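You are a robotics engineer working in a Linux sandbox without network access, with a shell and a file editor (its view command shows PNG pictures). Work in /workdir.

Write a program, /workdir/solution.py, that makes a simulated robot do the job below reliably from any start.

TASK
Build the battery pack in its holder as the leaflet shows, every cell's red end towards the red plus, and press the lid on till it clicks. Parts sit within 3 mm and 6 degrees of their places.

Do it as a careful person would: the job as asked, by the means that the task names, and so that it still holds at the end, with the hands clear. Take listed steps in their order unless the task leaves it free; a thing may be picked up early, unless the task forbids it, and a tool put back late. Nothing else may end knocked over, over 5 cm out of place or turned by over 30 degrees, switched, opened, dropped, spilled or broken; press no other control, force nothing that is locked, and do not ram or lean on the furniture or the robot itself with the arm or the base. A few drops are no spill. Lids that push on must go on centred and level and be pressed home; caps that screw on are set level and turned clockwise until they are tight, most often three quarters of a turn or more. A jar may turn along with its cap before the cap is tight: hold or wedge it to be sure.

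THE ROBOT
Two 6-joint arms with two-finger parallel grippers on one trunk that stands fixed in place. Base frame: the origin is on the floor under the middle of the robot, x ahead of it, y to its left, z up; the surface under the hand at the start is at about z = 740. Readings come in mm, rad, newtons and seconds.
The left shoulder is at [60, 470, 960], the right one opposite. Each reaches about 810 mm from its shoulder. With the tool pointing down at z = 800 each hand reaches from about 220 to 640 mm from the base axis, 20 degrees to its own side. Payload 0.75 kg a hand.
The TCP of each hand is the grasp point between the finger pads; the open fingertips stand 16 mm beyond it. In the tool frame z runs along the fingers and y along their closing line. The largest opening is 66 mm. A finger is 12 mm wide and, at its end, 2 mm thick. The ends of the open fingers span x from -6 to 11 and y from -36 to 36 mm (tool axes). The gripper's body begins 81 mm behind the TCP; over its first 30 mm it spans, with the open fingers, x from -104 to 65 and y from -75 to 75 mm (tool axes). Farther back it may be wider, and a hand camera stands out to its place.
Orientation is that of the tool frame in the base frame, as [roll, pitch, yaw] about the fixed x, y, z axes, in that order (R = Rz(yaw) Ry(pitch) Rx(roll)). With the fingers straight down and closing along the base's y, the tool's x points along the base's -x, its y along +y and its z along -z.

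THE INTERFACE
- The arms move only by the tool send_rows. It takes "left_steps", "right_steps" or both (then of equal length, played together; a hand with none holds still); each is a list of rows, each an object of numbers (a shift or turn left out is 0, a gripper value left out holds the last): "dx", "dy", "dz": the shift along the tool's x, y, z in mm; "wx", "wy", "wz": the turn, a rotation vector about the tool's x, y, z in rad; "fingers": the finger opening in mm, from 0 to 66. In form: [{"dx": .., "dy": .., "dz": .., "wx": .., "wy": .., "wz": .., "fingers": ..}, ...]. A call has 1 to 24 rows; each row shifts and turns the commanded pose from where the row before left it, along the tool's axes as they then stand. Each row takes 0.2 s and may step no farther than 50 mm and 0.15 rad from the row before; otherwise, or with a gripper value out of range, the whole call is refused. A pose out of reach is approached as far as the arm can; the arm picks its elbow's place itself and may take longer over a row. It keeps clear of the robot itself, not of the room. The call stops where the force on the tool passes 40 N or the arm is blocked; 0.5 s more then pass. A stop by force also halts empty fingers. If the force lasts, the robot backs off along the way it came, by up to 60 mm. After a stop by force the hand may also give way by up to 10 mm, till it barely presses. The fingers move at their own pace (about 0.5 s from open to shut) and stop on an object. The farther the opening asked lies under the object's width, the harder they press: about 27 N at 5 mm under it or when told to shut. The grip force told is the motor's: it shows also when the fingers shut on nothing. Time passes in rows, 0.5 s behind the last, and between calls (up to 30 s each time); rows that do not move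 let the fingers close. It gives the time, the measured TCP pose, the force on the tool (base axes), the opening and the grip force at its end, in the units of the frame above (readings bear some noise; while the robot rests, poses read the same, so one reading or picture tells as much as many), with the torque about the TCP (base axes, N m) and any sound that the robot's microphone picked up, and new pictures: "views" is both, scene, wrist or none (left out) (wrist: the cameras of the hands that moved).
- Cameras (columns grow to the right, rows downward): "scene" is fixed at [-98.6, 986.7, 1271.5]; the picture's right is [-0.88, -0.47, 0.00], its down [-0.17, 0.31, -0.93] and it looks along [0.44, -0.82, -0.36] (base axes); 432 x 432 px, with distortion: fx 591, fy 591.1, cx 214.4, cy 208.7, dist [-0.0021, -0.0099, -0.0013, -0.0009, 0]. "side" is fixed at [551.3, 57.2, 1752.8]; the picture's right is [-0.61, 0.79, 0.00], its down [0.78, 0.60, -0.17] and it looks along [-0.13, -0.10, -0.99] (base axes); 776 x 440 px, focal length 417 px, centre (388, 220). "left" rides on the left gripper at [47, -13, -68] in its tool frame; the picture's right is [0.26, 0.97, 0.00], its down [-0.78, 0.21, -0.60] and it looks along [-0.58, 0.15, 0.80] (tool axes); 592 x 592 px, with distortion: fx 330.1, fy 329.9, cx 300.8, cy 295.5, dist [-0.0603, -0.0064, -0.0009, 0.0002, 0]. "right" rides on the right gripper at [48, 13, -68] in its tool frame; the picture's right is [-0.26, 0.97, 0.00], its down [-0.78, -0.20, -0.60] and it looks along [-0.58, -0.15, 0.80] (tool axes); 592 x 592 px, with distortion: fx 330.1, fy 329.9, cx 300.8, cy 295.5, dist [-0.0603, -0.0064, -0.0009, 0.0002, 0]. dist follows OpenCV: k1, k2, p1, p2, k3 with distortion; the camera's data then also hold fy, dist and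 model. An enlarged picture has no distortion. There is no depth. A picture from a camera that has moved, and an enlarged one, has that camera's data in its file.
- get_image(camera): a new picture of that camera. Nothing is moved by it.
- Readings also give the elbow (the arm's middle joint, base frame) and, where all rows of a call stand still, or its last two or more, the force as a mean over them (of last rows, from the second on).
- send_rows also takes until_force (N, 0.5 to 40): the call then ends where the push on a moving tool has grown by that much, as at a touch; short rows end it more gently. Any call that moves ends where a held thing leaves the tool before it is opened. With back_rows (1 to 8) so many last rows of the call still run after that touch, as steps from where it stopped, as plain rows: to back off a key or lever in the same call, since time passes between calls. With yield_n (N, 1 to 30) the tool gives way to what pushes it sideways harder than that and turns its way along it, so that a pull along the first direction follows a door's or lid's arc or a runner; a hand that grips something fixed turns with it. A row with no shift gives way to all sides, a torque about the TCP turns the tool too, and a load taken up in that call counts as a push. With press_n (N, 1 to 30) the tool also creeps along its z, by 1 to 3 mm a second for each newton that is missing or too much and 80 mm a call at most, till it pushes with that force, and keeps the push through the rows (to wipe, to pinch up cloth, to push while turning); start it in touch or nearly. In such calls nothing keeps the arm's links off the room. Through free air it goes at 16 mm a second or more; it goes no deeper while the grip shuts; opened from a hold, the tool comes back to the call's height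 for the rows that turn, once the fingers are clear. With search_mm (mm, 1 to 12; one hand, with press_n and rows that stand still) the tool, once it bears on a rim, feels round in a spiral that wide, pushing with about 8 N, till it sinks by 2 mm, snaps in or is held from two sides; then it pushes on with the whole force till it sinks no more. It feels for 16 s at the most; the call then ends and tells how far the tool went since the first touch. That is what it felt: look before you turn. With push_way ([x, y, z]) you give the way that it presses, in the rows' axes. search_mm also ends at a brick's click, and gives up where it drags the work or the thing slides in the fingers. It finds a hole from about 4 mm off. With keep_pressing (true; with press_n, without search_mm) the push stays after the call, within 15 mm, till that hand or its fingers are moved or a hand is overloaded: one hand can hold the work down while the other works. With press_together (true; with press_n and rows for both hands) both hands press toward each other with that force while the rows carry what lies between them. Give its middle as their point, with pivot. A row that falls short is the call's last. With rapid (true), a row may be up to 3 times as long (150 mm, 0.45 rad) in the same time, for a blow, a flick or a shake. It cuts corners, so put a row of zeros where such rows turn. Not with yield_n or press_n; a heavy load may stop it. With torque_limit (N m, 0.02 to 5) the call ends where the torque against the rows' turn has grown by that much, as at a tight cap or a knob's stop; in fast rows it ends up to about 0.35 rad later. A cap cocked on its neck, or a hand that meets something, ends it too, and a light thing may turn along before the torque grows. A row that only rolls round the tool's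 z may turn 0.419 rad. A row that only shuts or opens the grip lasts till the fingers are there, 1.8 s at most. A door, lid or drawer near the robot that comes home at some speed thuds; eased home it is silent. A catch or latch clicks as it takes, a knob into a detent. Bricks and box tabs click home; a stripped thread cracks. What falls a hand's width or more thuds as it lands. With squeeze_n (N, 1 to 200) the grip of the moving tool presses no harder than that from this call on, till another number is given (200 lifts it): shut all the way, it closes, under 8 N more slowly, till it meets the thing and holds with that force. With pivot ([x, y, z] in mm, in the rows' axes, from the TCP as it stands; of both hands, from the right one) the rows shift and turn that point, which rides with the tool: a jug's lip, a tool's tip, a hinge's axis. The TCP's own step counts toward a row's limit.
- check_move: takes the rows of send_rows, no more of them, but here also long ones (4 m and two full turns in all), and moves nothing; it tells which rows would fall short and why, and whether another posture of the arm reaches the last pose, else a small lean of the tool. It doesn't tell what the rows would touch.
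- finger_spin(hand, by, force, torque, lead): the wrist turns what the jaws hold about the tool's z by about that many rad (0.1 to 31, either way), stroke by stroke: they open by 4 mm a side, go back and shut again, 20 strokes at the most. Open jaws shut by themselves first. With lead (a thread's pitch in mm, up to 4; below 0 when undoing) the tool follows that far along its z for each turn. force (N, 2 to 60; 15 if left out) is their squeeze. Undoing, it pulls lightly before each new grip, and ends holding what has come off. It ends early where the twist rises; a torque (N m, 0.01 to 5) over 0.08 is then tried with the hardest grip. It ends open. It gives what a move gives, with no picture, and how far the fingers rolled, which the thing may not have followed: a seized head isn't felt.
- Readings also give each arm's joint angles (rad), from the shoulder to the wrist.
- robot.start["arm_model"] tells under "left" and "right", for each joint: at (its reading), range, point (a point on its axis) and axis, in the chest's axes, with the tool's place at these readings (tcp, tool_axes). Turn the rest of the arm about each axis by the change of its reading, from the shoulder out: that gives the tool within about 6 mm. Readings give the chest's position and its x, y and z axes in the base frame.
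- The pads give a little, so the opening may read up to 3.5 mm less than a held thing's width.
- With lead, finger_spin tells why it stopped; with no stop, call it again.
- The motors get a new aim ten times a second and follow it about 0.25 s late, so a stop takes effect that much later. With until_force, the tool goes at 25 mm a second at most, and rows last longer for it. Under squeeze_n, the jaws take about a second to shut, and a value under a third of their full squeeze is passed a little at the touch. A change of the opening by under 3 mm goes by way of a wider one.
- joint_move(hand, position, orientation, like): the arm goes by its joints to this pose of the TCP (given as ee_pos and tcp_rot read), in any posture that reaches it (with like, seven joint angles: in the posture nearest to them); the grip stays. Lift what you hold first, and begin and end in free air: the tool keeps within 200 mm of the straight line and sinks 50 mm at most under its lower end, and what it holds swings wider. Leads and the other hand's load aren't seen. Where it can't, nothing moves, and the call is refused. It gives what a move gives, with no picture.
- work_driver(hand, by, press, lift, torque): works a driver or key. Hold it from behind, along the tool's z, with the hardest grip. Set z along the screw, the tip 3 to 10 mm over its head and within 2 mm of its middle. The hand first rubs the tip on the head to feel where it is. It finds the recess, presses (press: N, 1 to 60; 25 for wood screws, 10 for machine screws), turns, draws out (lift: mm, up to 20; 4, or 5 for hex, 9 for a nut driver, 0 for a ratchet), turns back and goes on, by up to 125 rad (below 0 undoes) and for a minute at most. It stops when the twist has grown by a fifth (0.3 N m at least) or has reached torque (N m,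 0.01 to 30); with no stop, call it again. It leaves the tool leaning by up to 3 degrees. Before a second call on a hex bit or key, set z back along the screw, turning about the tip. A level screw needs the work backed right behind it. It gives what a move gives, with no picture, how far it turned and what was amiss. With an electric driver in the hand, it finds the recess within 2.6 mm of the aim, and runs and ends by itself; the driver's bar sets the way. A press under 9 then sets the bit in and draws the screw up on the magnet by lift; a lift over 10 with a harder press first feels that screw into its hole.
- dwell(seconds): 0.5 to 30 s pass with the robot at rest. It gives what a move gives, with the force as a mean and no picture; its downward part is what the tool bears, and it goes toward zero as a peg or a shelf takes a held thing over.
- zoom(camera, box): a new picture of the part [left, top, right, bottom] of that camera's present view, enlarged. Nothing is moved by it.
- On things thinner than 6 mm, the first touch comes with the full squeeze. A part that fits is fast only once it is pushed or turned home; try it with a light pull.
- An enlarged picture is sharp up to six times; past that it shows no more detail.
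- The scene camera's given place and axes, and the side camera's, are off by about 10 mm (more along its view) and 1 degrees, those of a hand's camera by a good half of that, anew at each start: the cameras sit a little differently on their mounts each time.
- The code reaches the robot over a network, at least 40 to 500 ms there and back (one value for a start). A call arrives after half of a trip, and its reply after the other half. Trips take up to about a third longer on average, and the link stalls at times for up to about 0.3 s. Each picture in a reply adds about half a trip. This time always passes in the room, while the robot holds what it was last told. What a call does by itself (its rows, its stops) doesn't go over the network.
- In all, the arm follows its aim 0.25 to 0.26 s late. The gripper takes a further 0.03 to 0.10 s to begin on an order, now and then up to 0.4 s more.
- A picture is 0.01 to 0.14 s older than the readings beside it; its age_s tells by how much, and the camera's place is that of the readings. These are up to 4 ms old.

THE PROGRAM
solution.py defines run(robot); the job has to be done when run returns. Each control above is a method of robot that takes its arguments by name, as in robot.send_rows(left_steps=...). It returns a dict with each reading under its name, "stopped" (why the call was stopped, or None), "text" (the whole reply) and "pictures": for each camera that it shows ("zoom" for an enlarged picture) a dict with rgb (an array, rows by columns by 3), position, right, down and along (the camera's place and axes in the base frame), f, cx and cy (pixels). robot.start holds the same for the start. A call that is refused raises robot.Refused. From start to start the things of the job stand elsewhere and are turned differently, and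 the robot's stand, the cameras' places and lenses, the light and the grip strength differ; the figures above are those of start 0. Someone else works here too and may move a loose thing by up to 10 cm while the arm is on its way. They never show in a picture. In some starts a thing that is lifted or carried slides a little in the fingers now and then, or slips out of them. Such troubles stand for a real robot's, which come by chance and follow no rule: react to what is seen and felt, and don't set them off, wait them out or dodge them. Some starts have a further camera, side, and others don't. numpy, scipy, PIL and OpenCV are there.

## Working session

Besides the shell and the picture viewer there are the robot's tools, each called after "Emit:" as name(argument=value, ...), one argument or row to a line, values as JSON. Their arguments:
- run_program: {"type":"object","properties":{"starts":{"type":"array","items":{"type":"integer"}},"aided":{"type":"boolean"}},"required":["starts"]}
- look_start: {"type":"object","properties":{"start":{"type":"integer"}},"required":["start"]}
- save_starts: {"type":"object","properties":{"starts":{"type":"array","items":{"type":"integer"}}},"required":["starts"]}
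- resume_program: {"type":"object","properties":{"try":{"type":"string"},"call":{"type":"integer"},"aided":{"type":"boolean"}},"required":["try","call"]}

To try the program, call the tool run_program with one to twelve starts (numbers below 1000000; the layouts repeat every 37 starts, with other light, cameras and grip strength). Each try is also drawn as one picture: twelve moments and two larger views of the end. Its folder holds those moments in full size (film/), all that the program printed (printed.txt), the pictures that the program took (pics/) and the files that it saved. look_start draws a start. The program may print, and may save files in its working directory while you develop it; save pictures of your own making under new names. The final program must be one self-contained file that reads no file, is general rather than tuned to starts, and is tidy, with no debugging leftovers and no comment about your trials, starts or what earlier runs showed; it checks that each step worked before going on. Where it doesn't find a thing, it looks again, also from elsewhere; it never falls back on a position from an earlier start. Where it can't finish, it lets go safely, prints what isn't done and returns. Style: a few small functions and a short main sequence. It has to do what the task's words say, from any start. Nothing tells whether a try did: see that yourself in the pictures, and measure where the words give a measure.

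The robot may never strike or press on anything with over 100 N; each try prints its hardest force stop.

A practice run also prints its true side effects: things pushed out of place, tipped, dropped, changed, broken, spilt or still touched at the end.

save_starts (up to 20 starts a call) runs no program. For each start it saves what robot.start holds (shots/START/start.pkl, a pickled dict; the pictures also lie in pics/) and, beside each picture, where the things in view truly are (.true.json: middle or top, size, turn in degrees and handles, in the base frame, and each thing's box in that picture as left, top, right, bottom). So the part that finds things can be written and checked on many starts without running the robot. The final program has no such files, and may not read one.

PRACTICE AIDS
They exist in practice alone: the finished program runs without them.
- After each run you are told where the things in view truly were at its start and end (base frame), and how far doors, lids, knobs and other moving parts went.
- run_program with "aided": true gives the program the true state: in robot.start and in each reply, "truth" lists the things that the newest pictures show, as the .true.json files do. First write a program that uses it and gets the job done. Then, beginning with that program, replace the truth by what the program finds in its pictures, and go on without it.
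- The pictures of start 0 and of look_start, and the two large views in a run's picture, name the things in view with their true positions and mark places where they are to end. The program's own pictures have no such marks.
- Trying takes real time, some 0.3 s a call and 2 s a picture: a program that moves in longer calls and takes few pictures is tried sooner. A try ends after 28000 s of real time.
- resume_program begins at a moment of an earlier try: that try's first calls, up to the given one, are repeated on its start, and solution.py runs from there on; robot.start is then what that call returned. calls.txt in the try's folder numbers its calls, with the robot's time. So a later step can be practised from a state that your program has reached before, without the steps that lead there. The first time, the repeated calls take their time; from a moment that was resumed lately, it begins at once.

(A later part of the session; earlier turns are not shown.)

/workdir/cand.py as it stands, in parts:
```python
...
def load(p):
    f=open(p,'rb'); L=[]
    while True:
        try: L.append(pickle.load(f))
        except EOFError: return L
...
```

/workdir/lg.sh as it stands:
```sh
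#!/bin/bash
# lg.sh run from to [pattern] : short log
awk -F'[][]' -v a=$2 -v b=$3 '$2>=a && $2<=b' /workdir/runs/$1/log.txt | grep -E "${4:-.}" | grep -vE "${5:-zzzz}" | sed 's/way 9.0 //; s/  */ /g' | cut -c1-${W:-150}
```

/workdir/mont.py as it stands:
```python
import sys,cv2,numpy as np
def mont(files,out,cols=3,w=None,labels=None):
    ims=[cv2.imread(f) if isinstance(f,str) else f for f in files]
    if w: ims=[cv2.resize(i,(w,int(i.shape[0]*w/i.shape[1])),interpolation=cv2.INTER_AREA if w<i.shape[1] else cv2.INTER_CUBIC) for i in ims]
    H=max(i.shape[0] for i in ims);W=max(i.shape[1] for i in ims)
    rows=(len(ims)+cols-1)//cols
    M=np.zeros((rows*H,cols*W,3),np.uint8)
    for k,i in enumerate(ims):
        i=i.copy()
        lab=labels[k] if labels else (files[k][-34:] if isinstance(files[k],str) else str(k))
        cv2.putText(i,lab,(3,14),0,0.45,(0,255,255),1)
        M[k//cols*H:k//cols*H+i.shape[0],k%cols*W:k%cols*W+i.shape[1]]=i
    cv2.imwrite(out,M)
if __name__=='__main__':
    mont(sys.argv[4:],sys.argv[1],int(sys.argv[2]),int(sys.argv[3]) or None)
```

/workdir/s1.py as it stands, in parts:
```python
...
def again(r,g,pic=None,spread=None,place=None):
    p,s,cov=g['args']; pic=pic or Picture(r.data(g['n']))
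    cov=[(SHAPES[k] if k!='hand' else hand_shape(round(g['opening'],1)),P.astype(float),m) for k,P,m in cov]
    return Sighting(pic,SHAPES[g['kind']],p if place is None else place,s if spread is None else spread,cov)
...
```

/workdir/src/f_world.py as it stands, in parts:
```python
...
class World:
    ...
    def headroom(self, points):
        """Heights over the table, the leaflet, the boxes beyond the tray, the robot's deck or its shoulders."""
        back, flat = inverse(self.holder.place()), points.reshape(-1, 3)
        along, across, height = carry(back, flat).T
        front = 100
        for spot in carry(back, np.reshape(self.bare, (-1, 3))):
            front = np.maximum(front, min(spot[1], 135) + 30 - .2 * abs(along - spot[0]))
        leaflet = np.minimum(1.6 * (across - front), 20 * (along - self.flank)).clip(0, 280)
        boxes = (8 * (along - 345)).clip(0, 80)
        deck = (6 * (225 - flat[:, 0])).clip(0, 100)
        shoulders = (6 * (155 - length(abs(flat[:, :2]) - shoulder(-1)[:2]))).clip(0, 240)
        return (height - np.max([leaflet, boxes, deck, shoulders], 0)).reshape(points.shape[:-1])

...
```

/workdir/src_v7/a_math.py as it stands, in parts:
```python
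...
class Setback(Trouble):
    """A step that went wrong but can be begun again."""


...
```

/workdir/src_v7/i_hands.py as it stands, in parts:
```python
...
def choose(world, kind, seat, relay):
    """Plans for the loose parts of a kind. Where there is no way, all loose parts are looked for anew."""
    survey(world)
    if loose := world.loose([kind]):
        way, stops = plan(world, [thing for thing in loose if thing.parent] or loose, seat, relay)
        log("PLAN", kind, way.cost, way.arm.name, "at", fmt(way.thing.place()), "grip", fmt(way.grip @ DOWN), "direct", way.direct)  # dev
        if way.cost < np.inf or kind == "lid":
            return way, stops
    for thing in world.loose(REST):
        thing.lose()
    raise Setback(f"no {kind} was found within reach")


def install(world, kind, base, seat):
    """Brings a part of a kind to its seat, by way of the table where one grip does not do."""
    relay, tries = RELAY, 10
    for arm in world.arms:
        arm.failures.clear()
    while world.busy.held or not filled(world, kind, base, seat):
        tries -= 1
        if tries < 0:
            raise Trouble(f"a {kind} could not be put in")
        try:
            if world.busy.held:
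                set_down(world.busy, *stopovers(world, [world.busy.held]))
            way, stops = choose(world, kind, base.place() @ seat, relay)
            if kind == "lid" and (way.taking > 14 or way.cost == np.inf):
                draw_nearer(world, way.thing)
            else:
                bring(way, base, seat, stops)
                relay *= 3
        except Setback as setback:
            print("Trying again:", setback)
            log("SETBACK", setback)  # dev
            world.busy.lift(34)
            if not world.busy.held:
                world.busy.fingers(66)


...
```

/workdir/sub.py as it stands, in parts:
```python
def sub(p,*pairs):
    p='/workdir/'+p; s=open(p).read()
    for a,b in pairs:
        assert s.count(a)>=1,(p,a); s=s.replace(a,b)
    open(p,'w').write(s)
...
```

View /workdir/shots/19/pics/000_side.png

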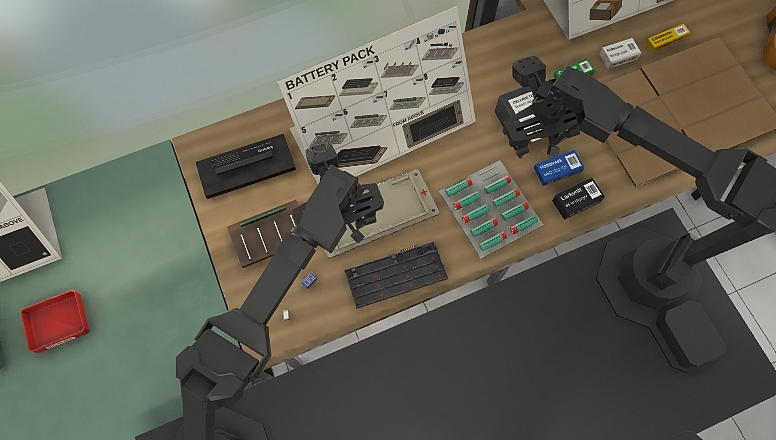

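```bash
cd /workdir && cat > e2.py <<'E'
from sub import *
import pickle
L=pickle.load(open('lay.pkl','rb')); print(L[19]['holder']); L[19]['holder']=(455,-10); pickle.dump(L,open('lay.pkl','wb'))
sub('src/f_world.py',("        front = 100\n","        front, end = 100, 345\n"),
("min(spot[1], 135) + 30 - .2 * abs(along - spot[0]))\n","min(spot[1], 135) + 30 - .2 * abs(along - spot[0]))\n            end = max(end, spot[0] + 30)\n"),
("(8 * (along - 345))","(8 * (along - end))"))
for s in range(37): print(s, round(max(L[s]['holder'][1]-t['centre'][1] for t in L[s]['things'] if 'cell' in t['name'])),end='; ')
E
python e2.py; FROM=8 python mock2.py 19; W=170 ./lg.sh 030_start117 150 366 'PLAN|SETBACK|down|above|easiest' | tail -50
```

```text
(np.int64(455), np.int64(61))
0 321; 1 319; 2 297; 3 310; 4 321; 5 303; 6 302; 7 288; 8 286; 9 294; 10 288; 11 307; 12 312; 13 301; 14 303; 15 304; 16 296; 17 294; 18 288; 19 305; 20 296; 21 307; 22 298; 23 309; 24 303; 25 292; 26 322; 27 318; 28 252; 29 301; 30 320; 31 320; 32 282; 33 290; 34 318; 35 313; 36 305; 19 (460,-10) 3r 1r 2r 4r 3r 1r 6r 3r 2r liinfl hook-6 li13l* <55,3,0> li2l calls 317 over 0.00
[158] easiest 0.05 (493.2 144.7 759.8 | -0.1 0.3 0.0)
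[168] above [-0.29 0.38 0.26 -0.07 0.1 -0.02]
[170] down 10.0 [ 0.74 0.41 -8.9 -0.11 -0.03 -0. ]
[176] PLAN plate 1.22 left at (436.4 287.8 755.0 | 0.0 -0.0 9.5) grip (-7.1 0.0 18.3 | 0.0 14.0 180.0) direct True
[193] easiest 0.61 (492.9 75.2 760.1 | 0.1 0.1 0.0)
[205] above [ 0.05 -0.4 2.01 0.38 0.21 -0. ]
[208] down 10.0 [ 0.78 -0.55 -6.96 0.32 0.31 -0.22]
[214] PLAN plate 3.1 left at (429.5 325.9 755.0 | -0.0 0.0 9.3) grip (-13.2 0.0 15.4 | 0.0 42.0 180.0) direct True
[228] easiest 1.94 (493.1 6.0 760.0 | 0.1 0.2 0.1)
[240] above [-0.46 0.14 2.06 0.18 -0.2 -0.08]
[243] down 10.0 [ 0.91 -0.52 -7.92 0.02 -0.46 0.08]
[249] PLAN plate 6.57 left at (423.2 365.5 755.0 | 0.0 0.0 9.4) grip (10.4 0.0 17.3 | 0.0 28.0 0.0) direct False
[265] easiest 1.46 (394.4 0.0 749.0 | 0.0 0.0 80.0)
[278] PLAN plate 1.11 right at (394.7 -1.0 749.0 | -0.1 0.1 79.6) grip (-8.8 0.0 17.9 | 0.0 21.0 180.0) direct True
[296] easiest 0.63 (493.6 -63.0 760.1 | 0.0 0.1 0.2)
[307] above [-0.11 -0.69 0.31 -0.75 0.55 0.14]
[310] down 10.0 [ 1.31 0.78 -7.32 -0.57 0.28 0.19]
[316] PLAN board 1.08 left at (487.5 315.7 755.0 | 0.0 0.0 -80.6) grip (-11.9 0.0 15.4 | 0.0 35.0 180.0) direct True
[336] easiest 0.72 (537.7 81.9 760.1 | -0.2 -0.0 -89.7)
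[349] above [-0.49 -1.01 0.38 0.34 -0.18 0.22]
[358] above [ 0.21 -0.27 1.88 0.41 -0.35 0.23]
[360] down 8.0 [ 0.17 -0.36 -6.88 0.56 -0.47 0.07]
[366] PLAN connector 9.27 left at (616.6 204.9 749.0 | 0.2 -0.1 -117.3) grip (-8.9 -5.5 12.2 | -24.0 32.6 166.5) direct True
```

```bash
cd /workdir && W=170 ./lg.sh 030_start117 366 520 'PLAN|SETBACK|down|above|easiest|grasp|reach|rest|table|LOST|stop' | head -60; ls runs/030_start117 | head -30; cat tr.py
```

```text
[366] rest board True [ 0.3 -0.21 0.19 0.09 -0.09 -0.05]
[366] PLAN connector 9.27 left at (616.6 204.9 749.0 | 0.2 -0.1 -117.3) grip (-8.9 -5.5 12.2 | -24.0 32.6 166.5) direct True
[378] reach [-0.87 1.19 -0.61]
[379] grasp connector 16.9 (-7.5 0.0 12.5 | 0.0 34.9 180.0) was (-7.5 -6.5 11.8 | -23.4 32.8 167.5)
[383] easiest 4.3 (536.2 -5.4 761.4 | 9.8 0.0 -89.7)
[393] above [-0.1 0.11 2.69 0.78 -0.38 0.11]
[396] down 10.0 [ 2.11 0.34 -3.41 0.96 -0.48 0.26]
[406] above [-0.34 0.13 2.72 0.5 -0.34 0.37]
[409] down 10.0 [ 1.41 1.41 -3.51 0.58 -0.59 0.37]
[417] above [-0.23 0.22 0.76 -0.31 0.32 -0.32]
[420] down 10.0 [ 1.53 1.2 -2.98 -0.15 -0.04 -0. ]
[432] above [-0.09 0.15 1.18 0.36 -0.1 0.02]
[435] down 10.0 [ 1.56 0.1 -3.3 0.56 -0.42 0.26]
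[443] above [ 0.04 -0.07 2.27 0.54 -0.33 0.26]
[446] down 10.0 [ 0.25 0.85 -3.64 0.65 -0.36 0.21]
[456] above [-0.3 0.5 0.13 -0.53 0.44 0.38]
[459] down 10.0 [ 3.4 1.62 -3.57 -0.2 0.28 0.27]
[466] above [-0.31 0.78 1.94 -0.42 0.59 0.13]
[469] down 10.0 [ 2.21 0.64 -3.27 -0.27 0.5 -0.3 ]
[478] above [ 0.59 -0.3 0.5 -0.68 0.34 -0.42]
[481] down 10.0 [ 1.56 0.03 -3.21 -0.06 -0.21 0.05]
[483] easiest 3.54 (344.5 75.0 749.0 | 0.0 0.0 -120.0)
[490] table [ 0.32 0.91 1.04 0.66 -0.07 0.24]
calls.txt
ck103.pkl
ck141.pkl
ck176.pkl
ck214.pkl
ck249.pkl
ck316.pkl
ck366.pkl
film
film.png
log.txt
moves.pkl
pics
printed.txt
sights.pkl
solution.py
truth.pkl
v10.pkl
v10.png
v103.pkl
v103.png
v108.pkl
v108.png
v12.pkl
v12.png
v121.pkl
v121.png
v124.pkl
v124.png
v127.pkl
# tr.py run n [name]: truth at a view
import sys,pickle,numpy as np
def load(run):
    T={};f=open(f'/workdir/runs/{run}/truth.pkl','rb')
    while True:
        try:n,t=pickle.load(f);T[n]=t
        except EOFError:return T
if __name__=='__main__':
    T=load(sys.argv[1]);n=min(T,key=lambda v:abs(v-int(sys.argv[2])))
    for t in T[n]:
        if len(sys.argv)<4 or any(k in t['name'] for k in sys.argv[3:]): print(n,t['name'],t.get('centre'),'yaw',t.get('yaw'),'tilt',t.get('tilt'))
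```

```bash
cd /workdir && W=170 ./lg.sh 030_start117 379 420 'connector|view' | head -30; for n in 381 385 387 399 401 412 423 438 461 472 493; do python tr.py 030_start117 $n connector shell; done; python show.py s=1 cols=3 lines=1 030_start117 381:connector 385:connector 388:connector 401:connector 412:connector 461:connector
```

```text
[379] grasp connector 16.9 (-7.5 0.0 12.5 | 0.0 34.9 180.0) was (-7.5 -6.5 11.8 | -23.4 32.8 167.5)
[383] view left tool (614.7 214.2 800.9 | -156.0 -32.6 -130.2) open 16.9
[383] see connector 0.88/50 (613.7 204.3 791.4 | 21.2 -1.0 -116.8) [ 1.72 0.04 2.24 1.16 -0.81 0.24]
[383] TRUE connector off [2.36 1.55 1.32] rel [1.88 0.97 2.51] tilt 22 mine 20.1 yaw 0.7
[386] view left tool (530.1 3.9 796.9 | -170.9 -33.2 -95.5) open 16.9
[386] see connector 0.89/52 (531.4 -5.3 786.2 | 9.6 0.2 -89.9) [ 0.01 0.07 0.38 0.61 -0.23 0.17]
[386] TRUE connector off [0.76 0.67 0.12] rel [-0.19 0.19 1.12] tilt 10 mine 9.0 yaw 0.1
[389] view left tool (534.4 2.5 792.6 | -170.3 -33.5 -95.8) open 16.9
[389] see connector 0.92/52 (536.0 -6.6 782.5 | 10.3 -0.1 -89.8) [-0.01 0.04 0.19 0.3 -0.03 0.08]
[389] TRUE connector off [ 1.4 -0.02 -0.32] rel [ 0.39 -0.56 0.71] tilt 10 mine 10.0 yaw -0.1
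[401] view left tool (535.7 2.2 795.4 | -170.8 -33.3 -95.5) open 16.9
[401] see connector 0.92/52 (536.8 -6.9 785.1 | 9.9 0.0 -89.8) [-0.03 -0. 0.11 -0.02 -0.04 -0.02]
[401] TRUE connector off [ 1.06 0.15 -0.04] rel [ 0.13 -0.01 0.92] tilt 9 mine 9.9 yaw -0.2
[414] view left tool (534.0 4.8 790.2 | -170.9 -33.2 -95.3) open 16.9
[414] see connector 0.91/52 (535.4 -4.1 780.1 | 9.9 0.2 -89.7) [-0.02 0.01 0.08 -0. 0.03 -0.01]
[414] TRUE connector off [ 0.84 0.6 -0.11] rel [-1.03 -0.22 0.97] tilt 9 mine 9.9 yaw -0.3
383 grey pack shell [508.0, 40.0, 754.0] yaw -90.0 tilt 0
383 blue pack connector [615.0, 203.0, 791.0] yaw 64.0 tilt 22
386 grey pack shell [508.0, 40.0, 754.0] yaw -90.0 tilt 0
386 blue pack connector [532.0, -6.0, 786.0] yaw 90.0 tilt 10
386 grey pack shell [508.0, 40.0, 754.0] yaw -90.0 tilt 0
386 blue pack connector [532.0, -6.0, 786.0] yaw 90.0 tilt 10
401 grey pack shell [508.0, 40.0, 754.0] yaw -90.0 tilt 0
401 blue pack connector [537.0, -8.0, 785.0] yaw 90.0 tilt 9
401 grey pack shell [508.0, 40.0, 754.0] yaw -90.0 tilt 0
401 blue pack connector [537.0, -8.0, 785.0] yaw 90.0 tilt 9
414 grey pack shell [509.0, 39.0, 754.0] yaw -90.0 tilt 0
414 blue pack connector [536.0, -5.0, 780.0] yaw 90.0 tilt 9
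425 grey pack shell [509.0, 40.0, 754.0] yaw -90.0 tilt 0
425 blue pack connector [536.0, -5.0, 776.0] yaw 90.0 tilt 8
440 grey pack shell [509.0, 40.0, 754.0] yaw -90.0 tilt 0
440 blue pack connector [539.0, -9.0, 781.0] yaw 90.0 tilt 9
464 grey pack shell [509.0, 39.0, 754.0] yaw -90.0 tilt 0
464 blue pack connector [538.0, -6.0, 778.0] yaw 90.0 tilt 8
474 grey pack shell [509.0, 39.0, 754.0] yaw -90.0 tilt 0
474 blue pack connector [534.0, -6.0, 778.0] yaw 90.0 tilt 8
496 grey pack shell [508.0, 40.0, 754.0] yaw -90.0 tilt 0
496 blue pack connector [345.0, 75.0, 749.0] yaw 59.0 tilt 0
```

View /workdir/tmp/m.png

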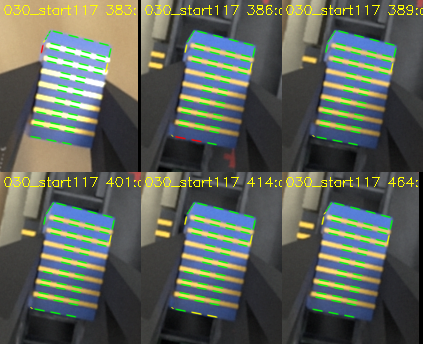

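```bash
cd /workdir && cat > e2.py <<'E'
from sub import *
sub('src/a_math.py',('''    """A step that went wrong but can be begun again."""
''','''    """A step that went wrong but can be begun again; it counts as so many tries."""

    def __init__(self, reason, tries=1):
        super().__init__(reason)
        self.tries = tries
'''))
sub('src/i_hands.py',('''raise Setback(f"no {kind} was found within reach")''','''raise Setback(f"no {kind} was found within reach", 3)'''),
('''        tries -= 1
        if tries < 0:
''','''        if tries <= 0:
'''),
('''                relay *= 3
''','''                relay *= 3
            tries -= 1
'''),
('''            print("Trying again:", setback)
''','''            print("Trying again:", setback)
            tries -= setback.tries
'''))
E
python e2.py; FROM=16 python mock2.py 0 6; ./mk.sh m3.py; cp -r src src_v8; df -h /workdir | tail -1
```

```text
0 (509,-9) 3r li13l* <84,3,0> li3l calls 87 over 0.00
6 (510,38) 8r liinfl hook-3 li7l calls 64 over 0.00
/dev/vda        252G  8.9G   73G  11% /
```

Emit:
run_program(
  starts=[154,158,159,162,165,167,169,174,176,177,179,184],
  aided=true,
)

```text
start 154: the program ran to its end; ended at 1914 s after 1066 calls; force stops 0; side effects: none; picture: runs/031_start154/film.png
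truly, at the start (base frame, mm): grey pack shell middle [357.0, 49.0, 746.0], turned -99.0 degrees; nickel contact plate middle [425.0, 365.0, 755.0], turned -81.0 degrees; nickel contact plate middle [431.0, 325.0, 755.0], turned -81.0 degrees; nickel contact plate middle [438.0, 286.0, 755.0], turned -81.0 degrees; nickel contact plate middle [444.0, 246.0, 755.0], turned -81.0 degrees; green guard board middle [489.0, 314.0, 755.0], turned -81.0 degrees; blue pack connector middle [617.0, 203.0, 749.0], turned 62.0 degrees; white thermal cutout middle [539.0, 230.0, 748.0], turned -115.0 degrees; lithium cell middle [446.0, -181.0, 755.0], turned -82.0 degrees; lithium cell middle [458.0, -264.0, 755.0], turned 98.0 degrees; lithium cell middle [484.0, -176.0, 755.0], turned -82.0 degrees; lithium cell middle [496.0, -259.0, 755.0], turned -82.0 degrees; lithium cell middle [521.0, -170.0, 755.0], turned 98.0 degrees; lithium cell middle [534.0, -253.0, 755.0], turned -82.0 degrees; lithium cell middle [559.0, -165.0, 755.0], turned 98.0 degrees; lithium cell middle [571.0, -248.0, 755.0], turned -82.0 degrees
truly, at the end (base frame, mm): grey pack shell middle [509.0, 39.0, 754.0], turned -90.0 degrees; nickel contact plate middle [495.0, -64.0, 760.0], turned -90.0 degrees; nickel contact plate middle [495.0, 5.0, 760.0], turned -89.0 degrees; nickel contact plate middle [494.0, 74.0, 760.0], turned -91.0 degrees; nickel contact plate middle [495.0, 143.0, 760.0], turned -90.0 degrees; green guard board middle [539.0, 79.0, 760.0], turned -90.0 degrees; blue pack connector middle [538.0, -6.0, 760.0], turned -90.0 degrees; white thermal cutout middle [539.0, -48.0, 759.0], turned -90.0 degrees; lithium cell middle [517.0, 39.0, 760.0], turned -90.0 degrees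; lithium cell middle [517.0, 108.0, 760.0], turned -90.0 degrees; lithium cell middle [517.0, -30.0, 760.0], turned -90.0 degrees; lithium cell middle [494.0, 108.0, 760.0], turned -90.0 degrees; lithium cell middle [472.0, 39.0, 760.0], turned -90.0 degrees; lithium cell middle [495.0, -30.0, 760.0], turned -90.0 degrees; lithium cell middle [472.0, -30.0, 760.0], turned -90.0 degrees; lithium cell middle [473.0, 109.0, 760.0], turned -90.0 degrees
Trying again: the fingers closed on more than the connector
seated 18 calls 1066

start 158: the program ran to its end; ended at 5061 s after 2920 calls; force stops 0; side effects: none; picture: runs/031_start158/film.png
truly, at the start (base frame, mm): grey pack shell middle [304.0, 13.0, 746.0], turned -98.0 degrees; nickel contact plate middle [397.0, 302.0, 755.0], turned -96.0 degrees; nickel contact plate middle [393.0, 262.0, 755.0], turned -96.0 degrees; nickel contact plate middle [388.0, 222.0, 755.0], turned -96.0 degrees; nickel contact plate middle [384.0, 183.0, 755.0], turned -96.0 degrees; green guard board middle [445.0, 236.0, 755.0], turned -96.0 degrees; blue pack connector middle [509.0, 307.0, 749.0], turned -103.0 degrees; white thermal cutout middle [300.0, 163.0, 748.0], turned 25.0 degrees; lithium cell middle [353.0, -204.0, 755.0], turned -95.0 degrees; lithium cell middle [345.0, -288.0, 755.0], turned 85.0 degrees; lithium cell middle [390.0, -208.0, 755.0], turned -95.0 degrees; lithium cell middle [383.0, -291.0, 755.0], turned -95.0 degrees; lithium cell middle [428.0, -211.0, 755.0], turned 85.0 degrees; lithium cell middle [420.0, -295.0, 755.0], turned -95.0 degrees; lithium cell middle [466.0, -215.0, 755.0], turned 85.0 degrees; lithium cell middle [458.0, -298.0, 755.0], turned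 -95.0 degrees
truly, at the end (base frame, mm): grey pack shell middle [459.0, -10.0, 754.0], turned -90.0 degrees; nickel contact plate middle [445.0, -114.0, 760.0], turned -90.0 degrees; nickel contact plate middle [444.0, -44.0, 760.0], turned -90.0 degrees; nickel contact plate middle [445.0, 25.0, 760.0], turned -90.0 degrees; nickel contact plate middle [445.0, 94.0, 760.0], turned -90.0 degrees; green guard board middle [489.0, 30.0, 760.0], turned -90.0 degrees; blue pack connector middle [489.0, -56.0, 760.0], turned -90.0 degrees; white thermal cutout middle [489.0, -98.0, 759.0], turned 90.0 degrees; lithium cell middle [445.0, 59.0, 760.0], turned -90.0 degrees; lithium cell middle [467.0, 60.0, 760.0], turned -90.0 degrees; lithium cell middle [466.0, -9.0, 760.0], turned -90.0 degrees; lithium cell middle [422.0, -79.0, 760.0], turned -90.0 degrees; lithium cell middle [445.0, -9.0, 760.0], turned -90.0 degrees; lithium cell middle [422.0, -10.0, 760.0], turned -90.0 degrees; lithium cell middle [423.0, 59.0, 760.0], turned -90.0 degrees; lithium cell middle [445.0, -78.0, 760.0], turned -90.0 degrees
Trying again: no lid was found within reach
Trying again: no lid was found within reach
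Trying again: no lid was found within reach
Trying again: no lid was found within reach
"solution.py", line 1829, in run
    install(world, "lid", world.shell, pose(z=7)); checkpoint(world, "lid")
    ~~~~~~~^^^^^^^^^^^^^^^^^^^^^^^^^^^^^^^^^^^^^^
  File "solution.py", line 1655, in install
    raise Trouble(f"a {kind} could not be put in")
<run_path>.Trouble: a lid could not be put in

seated 17 calls 2920

start 159: the program ran to its end; ended at 1582 s after 1025 calls; force stops 0; side effects: none; picture: runs/031_start159/film.png
truly, at the start (base frame, mm): grey pack shell middle [302.0, -128.0, 746.0], turned -88.0 degrees; nickel contact plate middle [373.0, 249.0, 755.0], turned -97.0 degrees; nickel contact plate middle [368.0, 209.0, 755.0], turned -97.0 degrees; nickel contact plate middle [363.0, 170.0, 755.0], turned -97.0 degrees; nickel contact plate middle [359.0, 130.0, 755.0], turned -97.0 degrees; green guard board middle [420.0, 183.0, 755.0], turned -97.0 degrees; blue pack connector middle [491.0, 166.0, 749.0], turned 169.0 degrees; white thermal cutout middle [259.0, 129.0, 748.0], turned 84.0 degrees; lithium cell middle [427.0, -283.0, 755.0], turned -85.0 degrees; lithium cell middle [435.0, -367.0, 755.0], turned 95.0 degrees; lithium cell middle [465.0, -280.0, 755.0], turned -85.0 degrees; lithium cell middle [473.0, -363.0, 755.0], turned -85.0 degrees; lithium cell middle [503.0, -276.0, 755.0], turned 95.0 degrees; lithium cell middle [511.0, -360.0, 755.0], turned -85.0 degrees; lithium cell middle [541.0, -273.0, 755.0], turned 95.0 degrees; lithium cell middle [548.0, -357.0, 755.0], turned -85.0 degrees
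truly, at the end (base frame, mm): grey pack shell middle [459.0, -61.0, 754.0], turned -90.0 degrees; nickel contact plate middle [445.0, -26.0, 760.0], turned -90.0 degrees; nickel contact plate middle [445.0, -95.0, 760.0], turned -90.0 degrees; nickel contact plate middle [445.0, 43.0, 760.0], turned -90.0 degrees; nickel contact plate middle [445.0, -164.0, 760.0], turned -90.0 degrees; green guard board middle [489.0, -20.0, 760.0], turned -90.0 degrees; blue pack connector middle [488.0, -106.0, 760.0], turned 90.0 degrees; lithium cell middle [467.0, -129.0, 760.0], turned -90.0 degrees; lithium cell middle [467.0, 8.0, 760.0], turned -90.0 degrees; lithium cell middle [467.0, -61.0, 760.0], turned -90.0 degrees; lithium cell middle [445.0, -129.0, 760.0], turned -90.0 degrees; lithium cell middle [445.0, 8.0, 760.0], turned -90.0 degrees; lithium cell middle [445.0, -61.0, 760.0], turned -90.0 degrees; lithium cell middle [422.0, 8.0, 760.0], turned -90.0 degrees; lithium cell middle [422.0, -61.0, 760.0], turned -90.0 degrees; lithium cell middle [422.0, -130.0, 760.0], turned -90.0 degrees
seated 18 calls 1025

start 162: the program ran to its end; ended at 1868 s after 1274 calls; force stops 2, the hardest at 42 N; side effects: none; picture: runs/031_start162/film.png
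truly, at the start (base frame, mm): grey pack shell middle [418.0, 90.0, 746.0], turned -90.0 degrees; nickel contact plate middle [530.0, 402.0, 755.0], turned -93.0 degrees; nickel contact plate middle [528.0, 362.0, 755.0], turned -93.0 degrees; nickel contact plate middle [526.0, 322.0, 755.0], turned -93.0 degrees; nickel contact plate middle [524.0, 282.0, 755.0], turned -93.0 degrees; green guard board middle [582.0, 339.0, 755.0], turned -93.0 degrees; blue pack connector middle [402.0, 294.0, 749.0], turned -168.0 degrees; white thermal cutout middle [434.0, 262.0, 748.0], turned -180.0 degrees; lithium cell middle [432.0, -98.0, 755.0], turned -107.0 degrees; lithium cell middle [407.0, -179.0, 755.0], turned 73.0 degrees; lithium cell middle [468.0, -109.0, 755.0], turned -107.0 degrees; lithium cell middle [444.0, -190.0, 755.0], turned -107.0 degrees; lithium cell middle [504.0, -121.0, 755.0], turned 73.0 degrees; lithium cell middle [480.0, -201.0, 755.0], turned -107.0 degrees; lithium cell middle [541.0, -132.0, 755.0], turned 73.0 degrees; lithium cell middle [516.0, -212.0, 755.0], turned -107.0 degrees
truly, at the end (base frame, mm): grey pack shell middle [559.0, 89.0, 754.0], turned -90.0 degrees; nickel contact plate middle [545.0, -14.0, 760.0], turned -90.0 degrees; nickel contact plate middle [545.0, 55.0, 760.0], turned -91.0 degrees; nickel contact plate middle [545.0, 124.0, 760.0], turned -90.0 degrees; nickel contact plate middle [544.0, 193.0, 760.0], turned -90.0 degrees; green guard board middle [589.0, 130.0, 760.0], turned -90.0 degrees; blue pack connector middle [589.0, 43.0, 760.0], turned -91.0 degrees; white thermal cutout middle [589.0, 1.0, 759.0], turned -90.0 degrees; lithium cell middle [566.0, 158.0, 760.0], turned -90.0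 degrees; lithium cell middle [567.0, 20.0, 760.0], turned -90.0 degrees; lithium cell middle [566.0, 89.0, 760.0], turned -90.0 degrees; lithium cell middle [545.0, 158.0, 760.0], turned -90.0 degrees; lithium cell middle [523.0, 158.0, 760.0], turned -90.0 degrees; lithium cell middle [544.0, 89.0, 760.0], turned -90.0 degrees; lithium cell middle [522.0, 20.0, 760.0], turned -90.0 degrees; lithium cell middle [544.0, 20.0, 760.0], turned -90.0 degrees
Trying again: the cell is not in the hand
Trying again: the fingers did not get down
seated 18 calls 1274

start 165: the program ran to its end; ended at 1285 s after 926 calls; force stops 0; side effects: none; picture: runs/031_start165/film.png
truly, at the start (base frame, mm): grey pack shell middle [318.0, 27.0, 746.0], turned -89.0 degrees; nickel contact plate middle [368.0, 335.0, 755.0], turned -71.0 degrees; nickel contact plate middle [381.0, 298.0, 755.0], turned -71.0 degrees; nickel contact plate middle [395.0, 260.0, 755.0], turned -71.0 degrees; nickel contact plate middle [408.0, 222.0, 755.0], turned -71.0 degrees; green guard board middle [440.0, 297.0, 755.0], turned -71.0 degrees; blue pack connector middle [344.0, 427.0, 749.0], turned -138.0 degrees; white thermal cutout middle [296.0, 166.0, 748.0], turned -42.0 degrees; lithium cell middle [343.0, -151.0, 755.0], turned -101.0 degrees; lithium cell middle [328.0, -233.0, 755.0], turned 79.0 degrees; lithium cell middle [381.0, -158.0, 755.0], turned -101.0 degrees; lithium cell middle [365.0, -240.0, 755.0], turned -101.0 degrees; lithium cell middle [418.0, -165.0, 755.0], turned 79.0 degrees; lithium cell middle [402.0, -247.0, 755.0], turned -101.0 degrees; lithium cell middle [455.0, -172.0, 755.0], turned 79.0 degrees; lithium cell middle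 [440.0, -254.0, 755.0], turned -101.0 degrees
truly, at the end (base frame, mm): grey pack shell middle [459.0, 39.0, 754.0], turned -90.0 degrees; nickel contact plate middle [444.0, -64.0, 760.0], turned -90.0 degrees; nickel contact plate middle [444.0, 5.0, 760.0], turned -92.0 degrees; nickel contact plate middle [444.0, 74.0, 760.0], turned -91.0 degrees; nickel contact plate middle [444.0, 143.0, 760.0], turned -90.0 degrees; green guard board middle [489.0, 80.0, 760.0], turned -90.0 degrees; blue pack connector middle [489.0, -6.0, 760.0], turned -90.0 degrees; lithium cell middle [466.0, 109.0, 760.0], turned -90.0 degrees; lithium cell middle [467.0, 39.0, 760.0], turned -90.0 degrees; lithium cell middle [444.0, 109.0, 760.0], turned -90.0 degrees; lithium cell middle [423.0, -29.0, 760.0], turned -90.0 degrees; lithium cell middle [445.0, 40.0, 760.0], turned -90.0 degrees; lithium cell middle [422.0, 40.0, 760.0], turned -90.0 degrees; lithium cell middle [444.0, -30.0, 760.0], turned -90.0 degrees; lithium cell middle [422.0, 109.0, 760.0], turned -90.0 degrees; lithium cell middle [467.0, -30.0, 760.0], turned -90.0 degrees
seated 18 calls 926

start 167: the program ran to its end; ended at 1952 s after 1092 calls; force stops 0; side effects: none; picture: runs/031_start167/film.png
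truly, at the start (base frame, mm): grey pack shell middle [301.0, 2.0, 746.0], turned -95.0 degrees; nickel contact plate middle [486.0, 292.0, 755.0], turned -90.0 degrees; nickel contact plate middle [487.0, 252.0, 755.0], turned -90.0 degrees; nickel contact plate middle [487.0, 212.0, 755.0], turned -90.0 degrees; nickel contact plate middle [487.0, 172.0, 755.0], turned -90.0 degrees; green guard board middle [542.0, 233.0, 755.0], turned -90.0 degrees; blue pack connector middle [360.0, 188.0, 749.0], turned -66.0 degrees; white thermal cutout middle [306.0, 262.0, 748.0], turned -17.0 degrees; lithium cell middle [280.0, -231.0, 755.0], turned -85.0 degrees; lithium cell middle [288.0, -315.0, 755.0], turned 95.0 degrees; lithium cell middle [318.0, -227.0, 755.0], turned -85.0 degrees; lithium cell middle [326.0, -311.0, 755.0], turned -85.0 degrees; lithium cell middle [356.0, -224.0, 755.0], turned 95.0 degrees; lithium cell middle [364.0, -307.0, 755.0], turned -85.0 degrees; lithium cell middle [394.0, -220.0, 755.0], turned 95.0 degrees; lithium cell middle [402.0, -304.0, 755.0], turned -85.0 degrees
truly, at the end (base frame, mm): grey pack shell middle [458.0, -10.0, 754.0], turned -90.0 degrees; nickel contact plate middle [444.0, -113.0, 760.0], turned -90.0 degrees; nickel contact plate middle [445.0, -44.0, 760.0], turned -90.0 degrees; nickel contact plate middle [444.0, 25.0, 760.0], turned -89.0 degrees; nickel contact plate middle [443.0, 94.0, 760.0], turned -89.0 degrees; green guard board middle [488.0, 30.0, 760.0], turned -90.0 degrees; blue pack connector middle [488.0, -56.0, 760.0], turned 90.0 degrees; white thermal cutout middle [488.0, -98.0, 759.0], turned 90.0 degrees; lithium cell middle [421.0, 58.0, 760.0], turned -90.0 degrees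; lithium cell middle [444.0, 59.0, 760.0], turned -90.0 degrees; lithium cell middle [444.0, -10.0, 760.0], turned -90.0 degrees; lithium cell middle [422.0, -79.0, 760.0], turned -90.0 degrees; lithium cell middle [466.0, -79.0, 760.0], turned -90.0 degrees; lithium cell middle [421.0, -10.0, 760.0], turned -90.0 degrees; lithium cell middle [467.0, 59.0, 760.0], turned -90.0 degrees; lithium cell middle [444.0, -79.0, 760.0], turned -90.0 degrees
Trying again: the lid is no longer where it was
Trying again: the lid is no longer where it was
seated 18 calls 1092

start 169: the program ran to its end; ended at 1451 s after 948 calls; force stops 0; side effects: none; picture: runs/031_start169/film.png
truly, at the start (base frame, mm): grey pack shell middle [322.0, 24.0, 746.0], turned -91.0 degrees; nickel contact plate middle [323.0, 349.0, 755.0], turned -89.0 degrees; nickel contact plate middle [324.0, 309.0, 755.0], turned -89.0 degrees; nickel contact plate middle [325.0, 269.0, 755.0], turned -89.0 degrees; nickel contact plate middle [326.0, 229.0, 755.0], turned -89.0 degrees; green guard board middle [379.0, 291.0, 755.0], turned -89.0 degrees; blue pack connector middle [427.0, 322.0, 749.0], turned -6.0 degrees; white thermal cutout middle [282.0, 179.0, 748.0], turned 147.0 degrees; lithium cell middle [390.0, -170.0, 755.0], turned -97.0 degrees; lithium cell middle [380.0, -253.0, 755.0], turned 83.0 degrees; lithium cell middle [428.0, -174.0, 755.0], turned -97.0 degrees; lithium cell middle [418.0, -258.0, 755.0], turned -97.0 degrees; lithium cell middle [466.0, -179.0, 755.0], turned 83.0 degrees; lithium cell middle [456.0, -262.0, 755.0], turned -97.0 degrees; lithium cell middle [503.0, -183.0, 755.0], turned 83.0 degrees; lithium cell middle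 [493.0, -267.0, 755.0], turned -97.0 degrees
truly, at the end (base frame, mm): grey pack shell middle [459.0, 39.0, 754.0], turned -90.0 degrees; nickel contact plate middle [445.0, -64.0, 760.0], turned -90.0 degrees; nickel contact plate middle [445.0, 143.0, 760.0], turned -90.0 degrees; nickel contact plate middle [445.0, 5.0, 760.0], turned -90.0 degrees; nickel contact plate middle [445.0, 74.0, 760.0], turned -89.0 degrees; green guard board middle [489.0, 80.0, 760.0], turned -90.0 degrees; white thermal cutout middle [489.0, -49.0, 759.0], turned -90.0 degrees; lithium cell middle [467.0, 40.0, 760.0], turned -90.0 degrees; lithium cell middle [467.0, 109.0, 760.0], turned -90.0 degrees; lithium cell middle [467.0, -30.0, 760.0], turned -90.0 degrees; lithium cell middle [422.0, -30.0, 760.0], turned -90.0 degrees; lithium cell middle [445.0, 109.0, 760.0], turned -90.0 degrees; lithium cell middle [445.0, -29.0, 760.0], turned -90.0 degrees; lithium cell middle [445.0, 39.0, 760.0], turned -90.0 degrees; lithium cell middle [422.0, 108.0, 760.0], turned -90.0 degrees; lithium cell middle [423.0, 40.0, 760.0], turned -90.0 degrees
seated 18 calls 948

start 174: the program ran to its end; ended at 5964 s after 3415 calls; force stops 0; side effects: none; picture: runs/031_start174/film.png
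truly, at the start (base frame, mm): grey pack shell middle [303.0, 140.0, 746.0], turned -83.0 degrees; nickel contact plate middle [442.0, 321.0, 755.0], turned -84.0 degrees; nickel contact plate middle [446.0, 281.0, 755.0], turned -84.0 degrees; nickel contact plate middle [450.0, 241.0, 755.0], turned -84.0 degrees; nickel contact plate middle [454.0, 202.0, 755.0], turned -84.0 degrees; green guard board middle [503.0, 267.0, 755.0], turned -84.0 degrees; blue pack connector middle [354.0, 283.0, 749.0], turned -174.0 degrees; white thermal cutout middle [434.0, 143.0, 748.0], turned -71.0 degrees; lithium cell middle [318.0, -246.0, 755.0], turned -89.0 degrees; lithium cell middle [320.0, -330.0, 755.0], turned 91.0 degrees; lithium cell middle [356.0, -245.0, 755.0], turned -89.0 degrees; lithium cell middle [358.0, -329.0, 755.0], turned -89.0 degrees; lithium cell middle [394.0, -244.0, 755.0], turned 91.0 degrees; lithium cell middle [396.0, -328.0, 755.0], turned -89.0 degrees; lithium cell middle [432.0, -243.0, 755.0], turned 91.0 degrees; lithium cell middle [434.0, -327.0, 755.0], turned -89.0 degrees
truly, at the end (base frame, mm): grey pack shell middle [459.0, -10.0, 754.0], turned -90.0 degrees; nickel contact plate middle [445.0, -114.0, 760.0], turned -90.0 degrees; nickel contact plate middle [444.0, -44.0, 760.0], turned -90.0 degrees; nickel contact plate middle [445.0, 24.0, 760.0], turned -90.0 degrees; nickel contact plate middle [444.0, 94.0, 760.0], turned -90.0 degrees; green guard board middle [489.0, 30.0, 760.0], turned -90.0 degrees; blue pack connector middle [489.0, -56.0, 760.0], turned -90.0 degrees; white thermal cutout middle [489.0, -98.0, 759.0], turned -90.0 degrees; lithium cell middle [422.0, 58.0, 760.0], turned -89.0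 degrees; lithium cell middle [467.0, 59.0, 760.0], turned -90.0 degrees; lithium cell middle [445.0, -10.0, 760.0], turned -90.0 degrees; lithium cell middle [423.0, -79.0, 760.0], turned -90.0 degrees; lithium cell middle [445.0, 58.0, 760.0], turned -90.0 degrees; lithium cell middle [422.0, -10.0, 760.0], turned -90.0 degrees; lithium cell middle [467.0, -10.0, 760.0], turned -90.0 degrees; lithium cell middle [445.0, -78.0, 760.0], turned -90.0 degrees
Trying again: the cell is not in the hand
Trying again: no lid was found within reach
Trying again: no lid was found within reach
Trying again: no lid was found within reach
Trying again: no lid was found within reach
"solution.py", line 1829, in run
    install(world, "lid", world.shell, pose(z=7)); checkpoint(world, "lid")
    ~~~~~~~^^^^^^^^^^^^^^^^^^^^^^^^^^^^^^^^^^^^^^
  File "solution.py", line 1655, in install
    raise Trouble(f"a {kind} could not be put in")
<run_path>.Trouble: a lid could not be put in

seated 17 calls 3415

start 176: the program ran to its end; ended at 1790 s after 1037 calls; force stops 0; side effects: none; picture: runs/031_start176/film.png
truly, at the start (base frame, mm): grey pack shell middle [298.0, -102.0, 746.0], turned -89.0 degrees; nickel contact plate middle [403.0, 247.0, 755.0], turned -88.0 degrees; nickel contact plate middle [405.0, 207.0, 755.0], turned -88.0 degrees; nickel contact plate middle [407.0, 167.0, 755.0], turned -88.0 degrees; nickel contact plate middle [409.0, 127.0, 755.0], turned -88.0 degrees; green guard board middle [461.0, 190.0, 755.0], turned -88.0 degrees; blue pack connector middle [283.0, 69.0, 749.0], turned -178.0 degrees; white thermal cutout middle [279.0, 158.0, 748.0], turned -124.0 degrees; lithium cell middle [391.0, -282.0, 755.0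], turned -83.0 degrees; lithium cell middle [402.0, -366.0, 755.0], turned 97.0 degrees; lithium cell middle [429.0, -277.0, 755.0], turned -83.0 degrees; lithium cell middle [440.0, -361.0, 755.0], turned -83.0 degrees; lithium cell middle [466.0, -273.0, 755.0], turned 97.0 degrees; lithium cell middle [477.0, -356.0, 755.0], turned -83.0 degrees; lithium cell middle [504.0, -268.0, 755.0], turned 97.0 degrees; lithium cell middle [515.0, -351.0, 755.0], turned -83.0 degrees
truly, at the end (base frame, mm): grey pack shell middle [459.0, -60.0, 754.0], turned -90.0 degrees; nickel contact plate middle [445.0, -94.0, 760.0], turned -90.0 degrees; nickel contact plate middle [445.0, -163.0, 760.0], turned -90.0 degrees; nickel contact plate middle [445.0, 44.0, 760.0], turned -90.0 degrees; nickel contact plate middle [445.0, -25.0, 760.0], turned -90.0 degrees; green guard board middle [489.0, -20.0, 760.0], turned -90.0 degrees; blue pack connector middle [489.0, -106.0, 760.0], turned 91.0 degrees; white thermal cutout middle [489.0, -148.0, 759.0], turned -90.0 degrees; lithium cell middle [423.0, 9.0, 760.0], turned -90.0 degrees; lithium cell middle [467.0, 10.0, 760.0], turned -90.0 degrees; lithium cell middle [445.0, -60.0, 760.0], turned -90.0 degrees; lithium cell middle [422.0, -59.0, 760.0], turned -91.0 degrees; lithium cell middle [467.0, -59.0, 760.0], turned -90.0 degrees; lithium cell middle [467.0, -129.0, 760.0], turned -90.0 degrees; lithium cell middle [445.0, 10.0, 760.0], turned -90.0 degrees; lithium cell middle [445.0, -129.0, 760.0], turned -90.0 degrees
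Trying again: the lid is no longer where it was
Trying again: the lid is no longer where it was
Trying again: the lid is no longer where it was
Trying again: the lid is no longer where it was
Trying again: the lid is no longer where it was
Trying again: the lid is no longer where it was
Trying again: the lid is no longer where it was
Trying again: the lid is no longer where it was
Trying again: the lid is no longer where it was
Trying again: the lid is no longer where it was
"solution.py", line 1829, in run
    install(world, "lid", world.shell, pose(z=7)); checkpoint(world, "lid")
    ~~~~~~~^^^^^^^^^^^^^^^^^^^^^^^^^^^^^^^^^^^^^^
  File "solution.py", line 1655, in install
    raise Trouble(f"a {kind} could not be put in")
<run_path>.Trouble: a lid could not be put in

seated 17 calls 1037

start 177: the program ran to its end; ended at 1721 s after 1062 calls; force stops 1, the hardest at 40 N; side effects: none; picture: runs/031_start177/film.png
truly, at the start (base frame, mm): grey pack shell middle [359.0, 22.0, 746.0], turned -99.0 degrees; nickel contact plate middle [400.0, 304.0, 755.0], turned -89.0 degrees; nickel contact plate middle [400.0, 264.0, 755.0], turned -89.0 degrees; nickel contact plate middle [401.0, 224.0, 755.0], turned -89.0 degrees; nickel contact plate middle [401.0, 184.0, 755.0], turned -89.0 degrees; green guard board middle [455.0, 245.0, 755.0], turned -89.0 degrees; blue pack connector middle [378.0, 379.0, 749.0], turned 75.0 degrees; white thermal cutout middle [322.0, 343.0, 748.0], turned 8.0 degrees; lithium cell middle [356.0, -225.0, 755.0], turned -87.0 degrees; lithium cell middle [360.0, -309.0, 755.0], turned 93.0 degrees; lithium cell middle [394.0, -223.0, 755.0], turned -87.0 degrees; lithium cell middle [398.0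, -307.0, 755.0], turned -87.0 degrees; lithium cell middle [432.0, -221.0, 755.0], turned 93.0 degrees; lithium cell middle [436.0, -305.0, 755.0], turned -87.0 degrees; lithium cell middle [470.0, -219.0, 755.0], turned 93.0 degrees; lithium cell middle [474.0, -303.0, 755.0], turned -87.0 degrees
truly, at the end (base frame, mm): grey pack shell middle [509.0, -10.0, 754.0], turned -90.0 degrees; nickel contact plate middle [495.0, -114.0, 760.0], turned -89.0 degrees; nickel contact plate middle [495.0, -45.0, 760.0], turned -89.0 degrees; nickel contact plate middle [495.0, 25.0, 760.0], turned -90.0 degrees; nickel contact plate middle [495.0, 93.0, 760.0], turned -90.0 degrees; green guard board middle [539.0, 30.0, 760.0], turned -90.0 degrees; blue pack connector middle [538.0, -56.0, 760.0], turned -90.0 degrees; white thermal cutout middle [539.0, -98.0, 759.0], turned 90.0 degrees; lithium cell middle [495.0, -79.0, 760.0], turned -90.0 degrees; lithium cell middle [516.0, 59.0, 760.0], turned -90.0 degrees; lithium cell middle [495.0, -10.0, 760.0], turned -90.0 degrees; lithium cell middle [473.0, -79.0, 760.0], turned -90.0 degrees; lithium cell middle [516.0, -10.0, 760.0], turned -90.0 degrees; lithium cell middle [473.0, -10.0, 760.0], turned -90.0 degrees; lithium cell middle [495.0, 59.0, 760.0], turned -90.0 degrees; lithium cell middle [472.0, 59.0, 760.0], turned -90.0 degrees
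Trying again: the cell is not in the hand
Trying again: no cell was found within reach
Trying again: no cell was found within reach
seated 18 calls 1062

start 179: the program ran to its end; ended at 1578 s after 951 calls; force stops 0; side effects: none; picture: runs/031_start179/film.png
truly, at the start (base frame, mm): grey pack shell middle [307.0, 19.0, 746.0], turned 71.0 degrees; nickel contact plate middle [449.0, 310.0, 755.0], turned -101.0 degrees; nickel contact plate middle [442.0, 271.0, 755.0], turned -101.0 degrees; nickel contact plate middle [435.0, 231.0, 755.0], turned -101.0 degrees; nickel contact plate middle [427.0, 192.0, 755.0], turned -101.0 degrees; green guard board middle [492.0, 241.0, 755.0], turned -101.0 degrees; blue pack connector middle [579.0, 118.0, 749.0], turned -87.0 degrees; white thermal cutout middle [341.0, 326.0, 748.0], turned 139.0 degrees; lithium cell middle [258.0, -247.0, 755.0], turned -88.0 degrees; lithium cell middle [261.0, -331.0, 755.0], turned 92.0 degrees; lithium cell middle [296.0, -245.0, 755.0], turned -88.0 degrees; lithium cell middle [299.0, -329.0, 755.0], turned -88.0 degrees; lithium cell middle [334.0, -244.0, 755.0], turned 92.0 degrees; lithium cell middle [337.0, -328.0, 755.0], turned -88.0 degrees; lithium cell middle [372.0, -243.0, 755.0], turned 92.0 degrees; lithium cell middle [375.0, -326.0, 755.0], turned -88.0 degrees
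truly, at the end (base frame, mm): grey pack shell middle [459.0, -10.0, 754.0], turned -90.0 degrees; nickel contact plate middle [445.0, -114.0, 760.0], turned -90.0 degrees; nickel contact plate middle [445.0, -44.0, 760.0], turned -90.0 degrees; nickel contact plate middle [445.0, 24.0, 760.0], turned -90.0 degrees; nickel contact plate middle [445.0, 94.0, 760.0], turned -90.0 degrees; green guard board middle [489.0, 30.0, 760.0], turned -90.0 degrees; blue pack connector middle [489.0, -56.0, 760.0], turned -90.0 degrees; white thermal cutout middle [489.0, -99.0, 759.0], turned -90.0 degrees; lithium cell middle [423.0, -10.0, 760.0], turned -90.0 degrees; lithium cell middle [423.0, -79.0, 760.0], turned -90.0 degrees; lithium cell middle [445.0, 58.0, 760.0], turned -90.0 degrees; lithium cell middle [423.0, 59.0, 760.0], turned -90.0 degrees; lithium cell middle [467.0, -10.0, 760.0], turned -90.0 degrees; lithium cell middle [445.0, -78.0, 760.0], turned -90.0 degrees; lithium cell middle [467.0, 58.0, 760.0], turned -90.0 degrees; lithium cell middle [445.0, -10.0, 760.0], turned -90.0 degrees
seated 18 calls 951

start 184: the program ran to its end; ended at 583 s after 347 calls; force stops 0; side effects: bp shell is still touched; picture: runs/031_start184/film.png
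truly, at the start (base frame, mm): grey pack shell middle [298.0, 10.0, 746.0], turned -93.0 degrees; nickel contact plate middle [365.0, 362.0, 755.0], turned -78.0 degrees; nickel contact plate middle [373.0, 323.0, 755.0], turned -78.0 degrees; nickel contact plate middle [382.0, 284.0, 755.0], turned -78.0 degrees; nickel contact plate middle [390.0, 245.0, 755.0], turned -78.0 degrees; green guard board middle [431.0, 315.0, 755.0], turned -78.0 degrees; blue pack connector middle [265.0, 316.0, 749.0], turned 7.0 degrees; white thermal cutout middle [270.0, 207.0, 748.0], turned -166.0 degrees; lithium cell middle [310.0, -181.0, 755.0], turned -88.0 degrees; lithium cell middle [314.0, -265.0, 755.0], turned 92.0 degrees; lithium cell middle [348.0, -180.0, 755.0], turned -88.0 degrees; lithium cell middle [352.0, -264.0, 755.0], turned -88.0 degrees; lithium cell middle [386.0, -178.0, 755.0], turned 92.0 degrees; lithium cell middle [390.0, -262.0, 755.0], turned -87.0 degrees; lithium cell middle [424.0, -176.0, 755.0], turned 92.0 degrees; lithium cell middle [428.0, -260.0, 755.0], turned -87.0 degrees
truly, at the end (base frame, mm): grey pack shell middle [459.0, 108.0, 781.0], turned -89.0 degrees; nickel contact plate middle [365.0, 362.0, 755.0], turned -78.0 degrees; nickel contact plate middle [373.0, 323.0, 755.0], turned -78.0 degrees; nickel contact plate middle [382.0, 284.0, 755.0], turned -78.0 degrees; nickel contact plate middle [390.0, 245.0, 755.0], turned -78.0 degrees; green guard board middle [431.0, 315.0, 755.0], turned -78.0 degrees; blue pack connector middle [265.0, 316.0, 749.0], turned 7.0 degrees; white thermal cutout middle [269.0, 208.0, 748.0], turned -167.0 degrees; lithium cell middle [310.0, -181.0, 755.0], turned -88.0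 degrees; lithium cell middle [314.0, -265.0, 755.0], turned 92.0 degrees; lithium cell middle [348.0, -180.0, 755.0], turned -88.0 degrees; lithium cell middle [352.0, -264.0, 755.0], turned -88.0 degrees; lithium cell middle [386.0, -178.0, 755.0], turned 92.0 degrees; lithium cell middle [390.0, -262.0, 755.0], turned -87.0 degrees; lithium cell middle [424.0, -176.0, 755.0], turned 92.0 degrees; lithium cell middle [428.0, -260.0, 755.0], turned -87.0 degrees
tops)
    ~~~~~^^^^^^^^^^^^^^^^^^^^^^^^
  File "solution.py", line 1620, in bring
    set_down(way.arm, *stops)
    ~~~~~~~~^^^^^^^^^^^^^^^^^
  File "solution.py", line 1520, in set_down
    raise Trouble(f"there is no place for the {thing.kind}")
<run_path>.Trouble: there is no place for the shell

The left hand is not clear: there is no place for the shell
seated 0 calls 347
```

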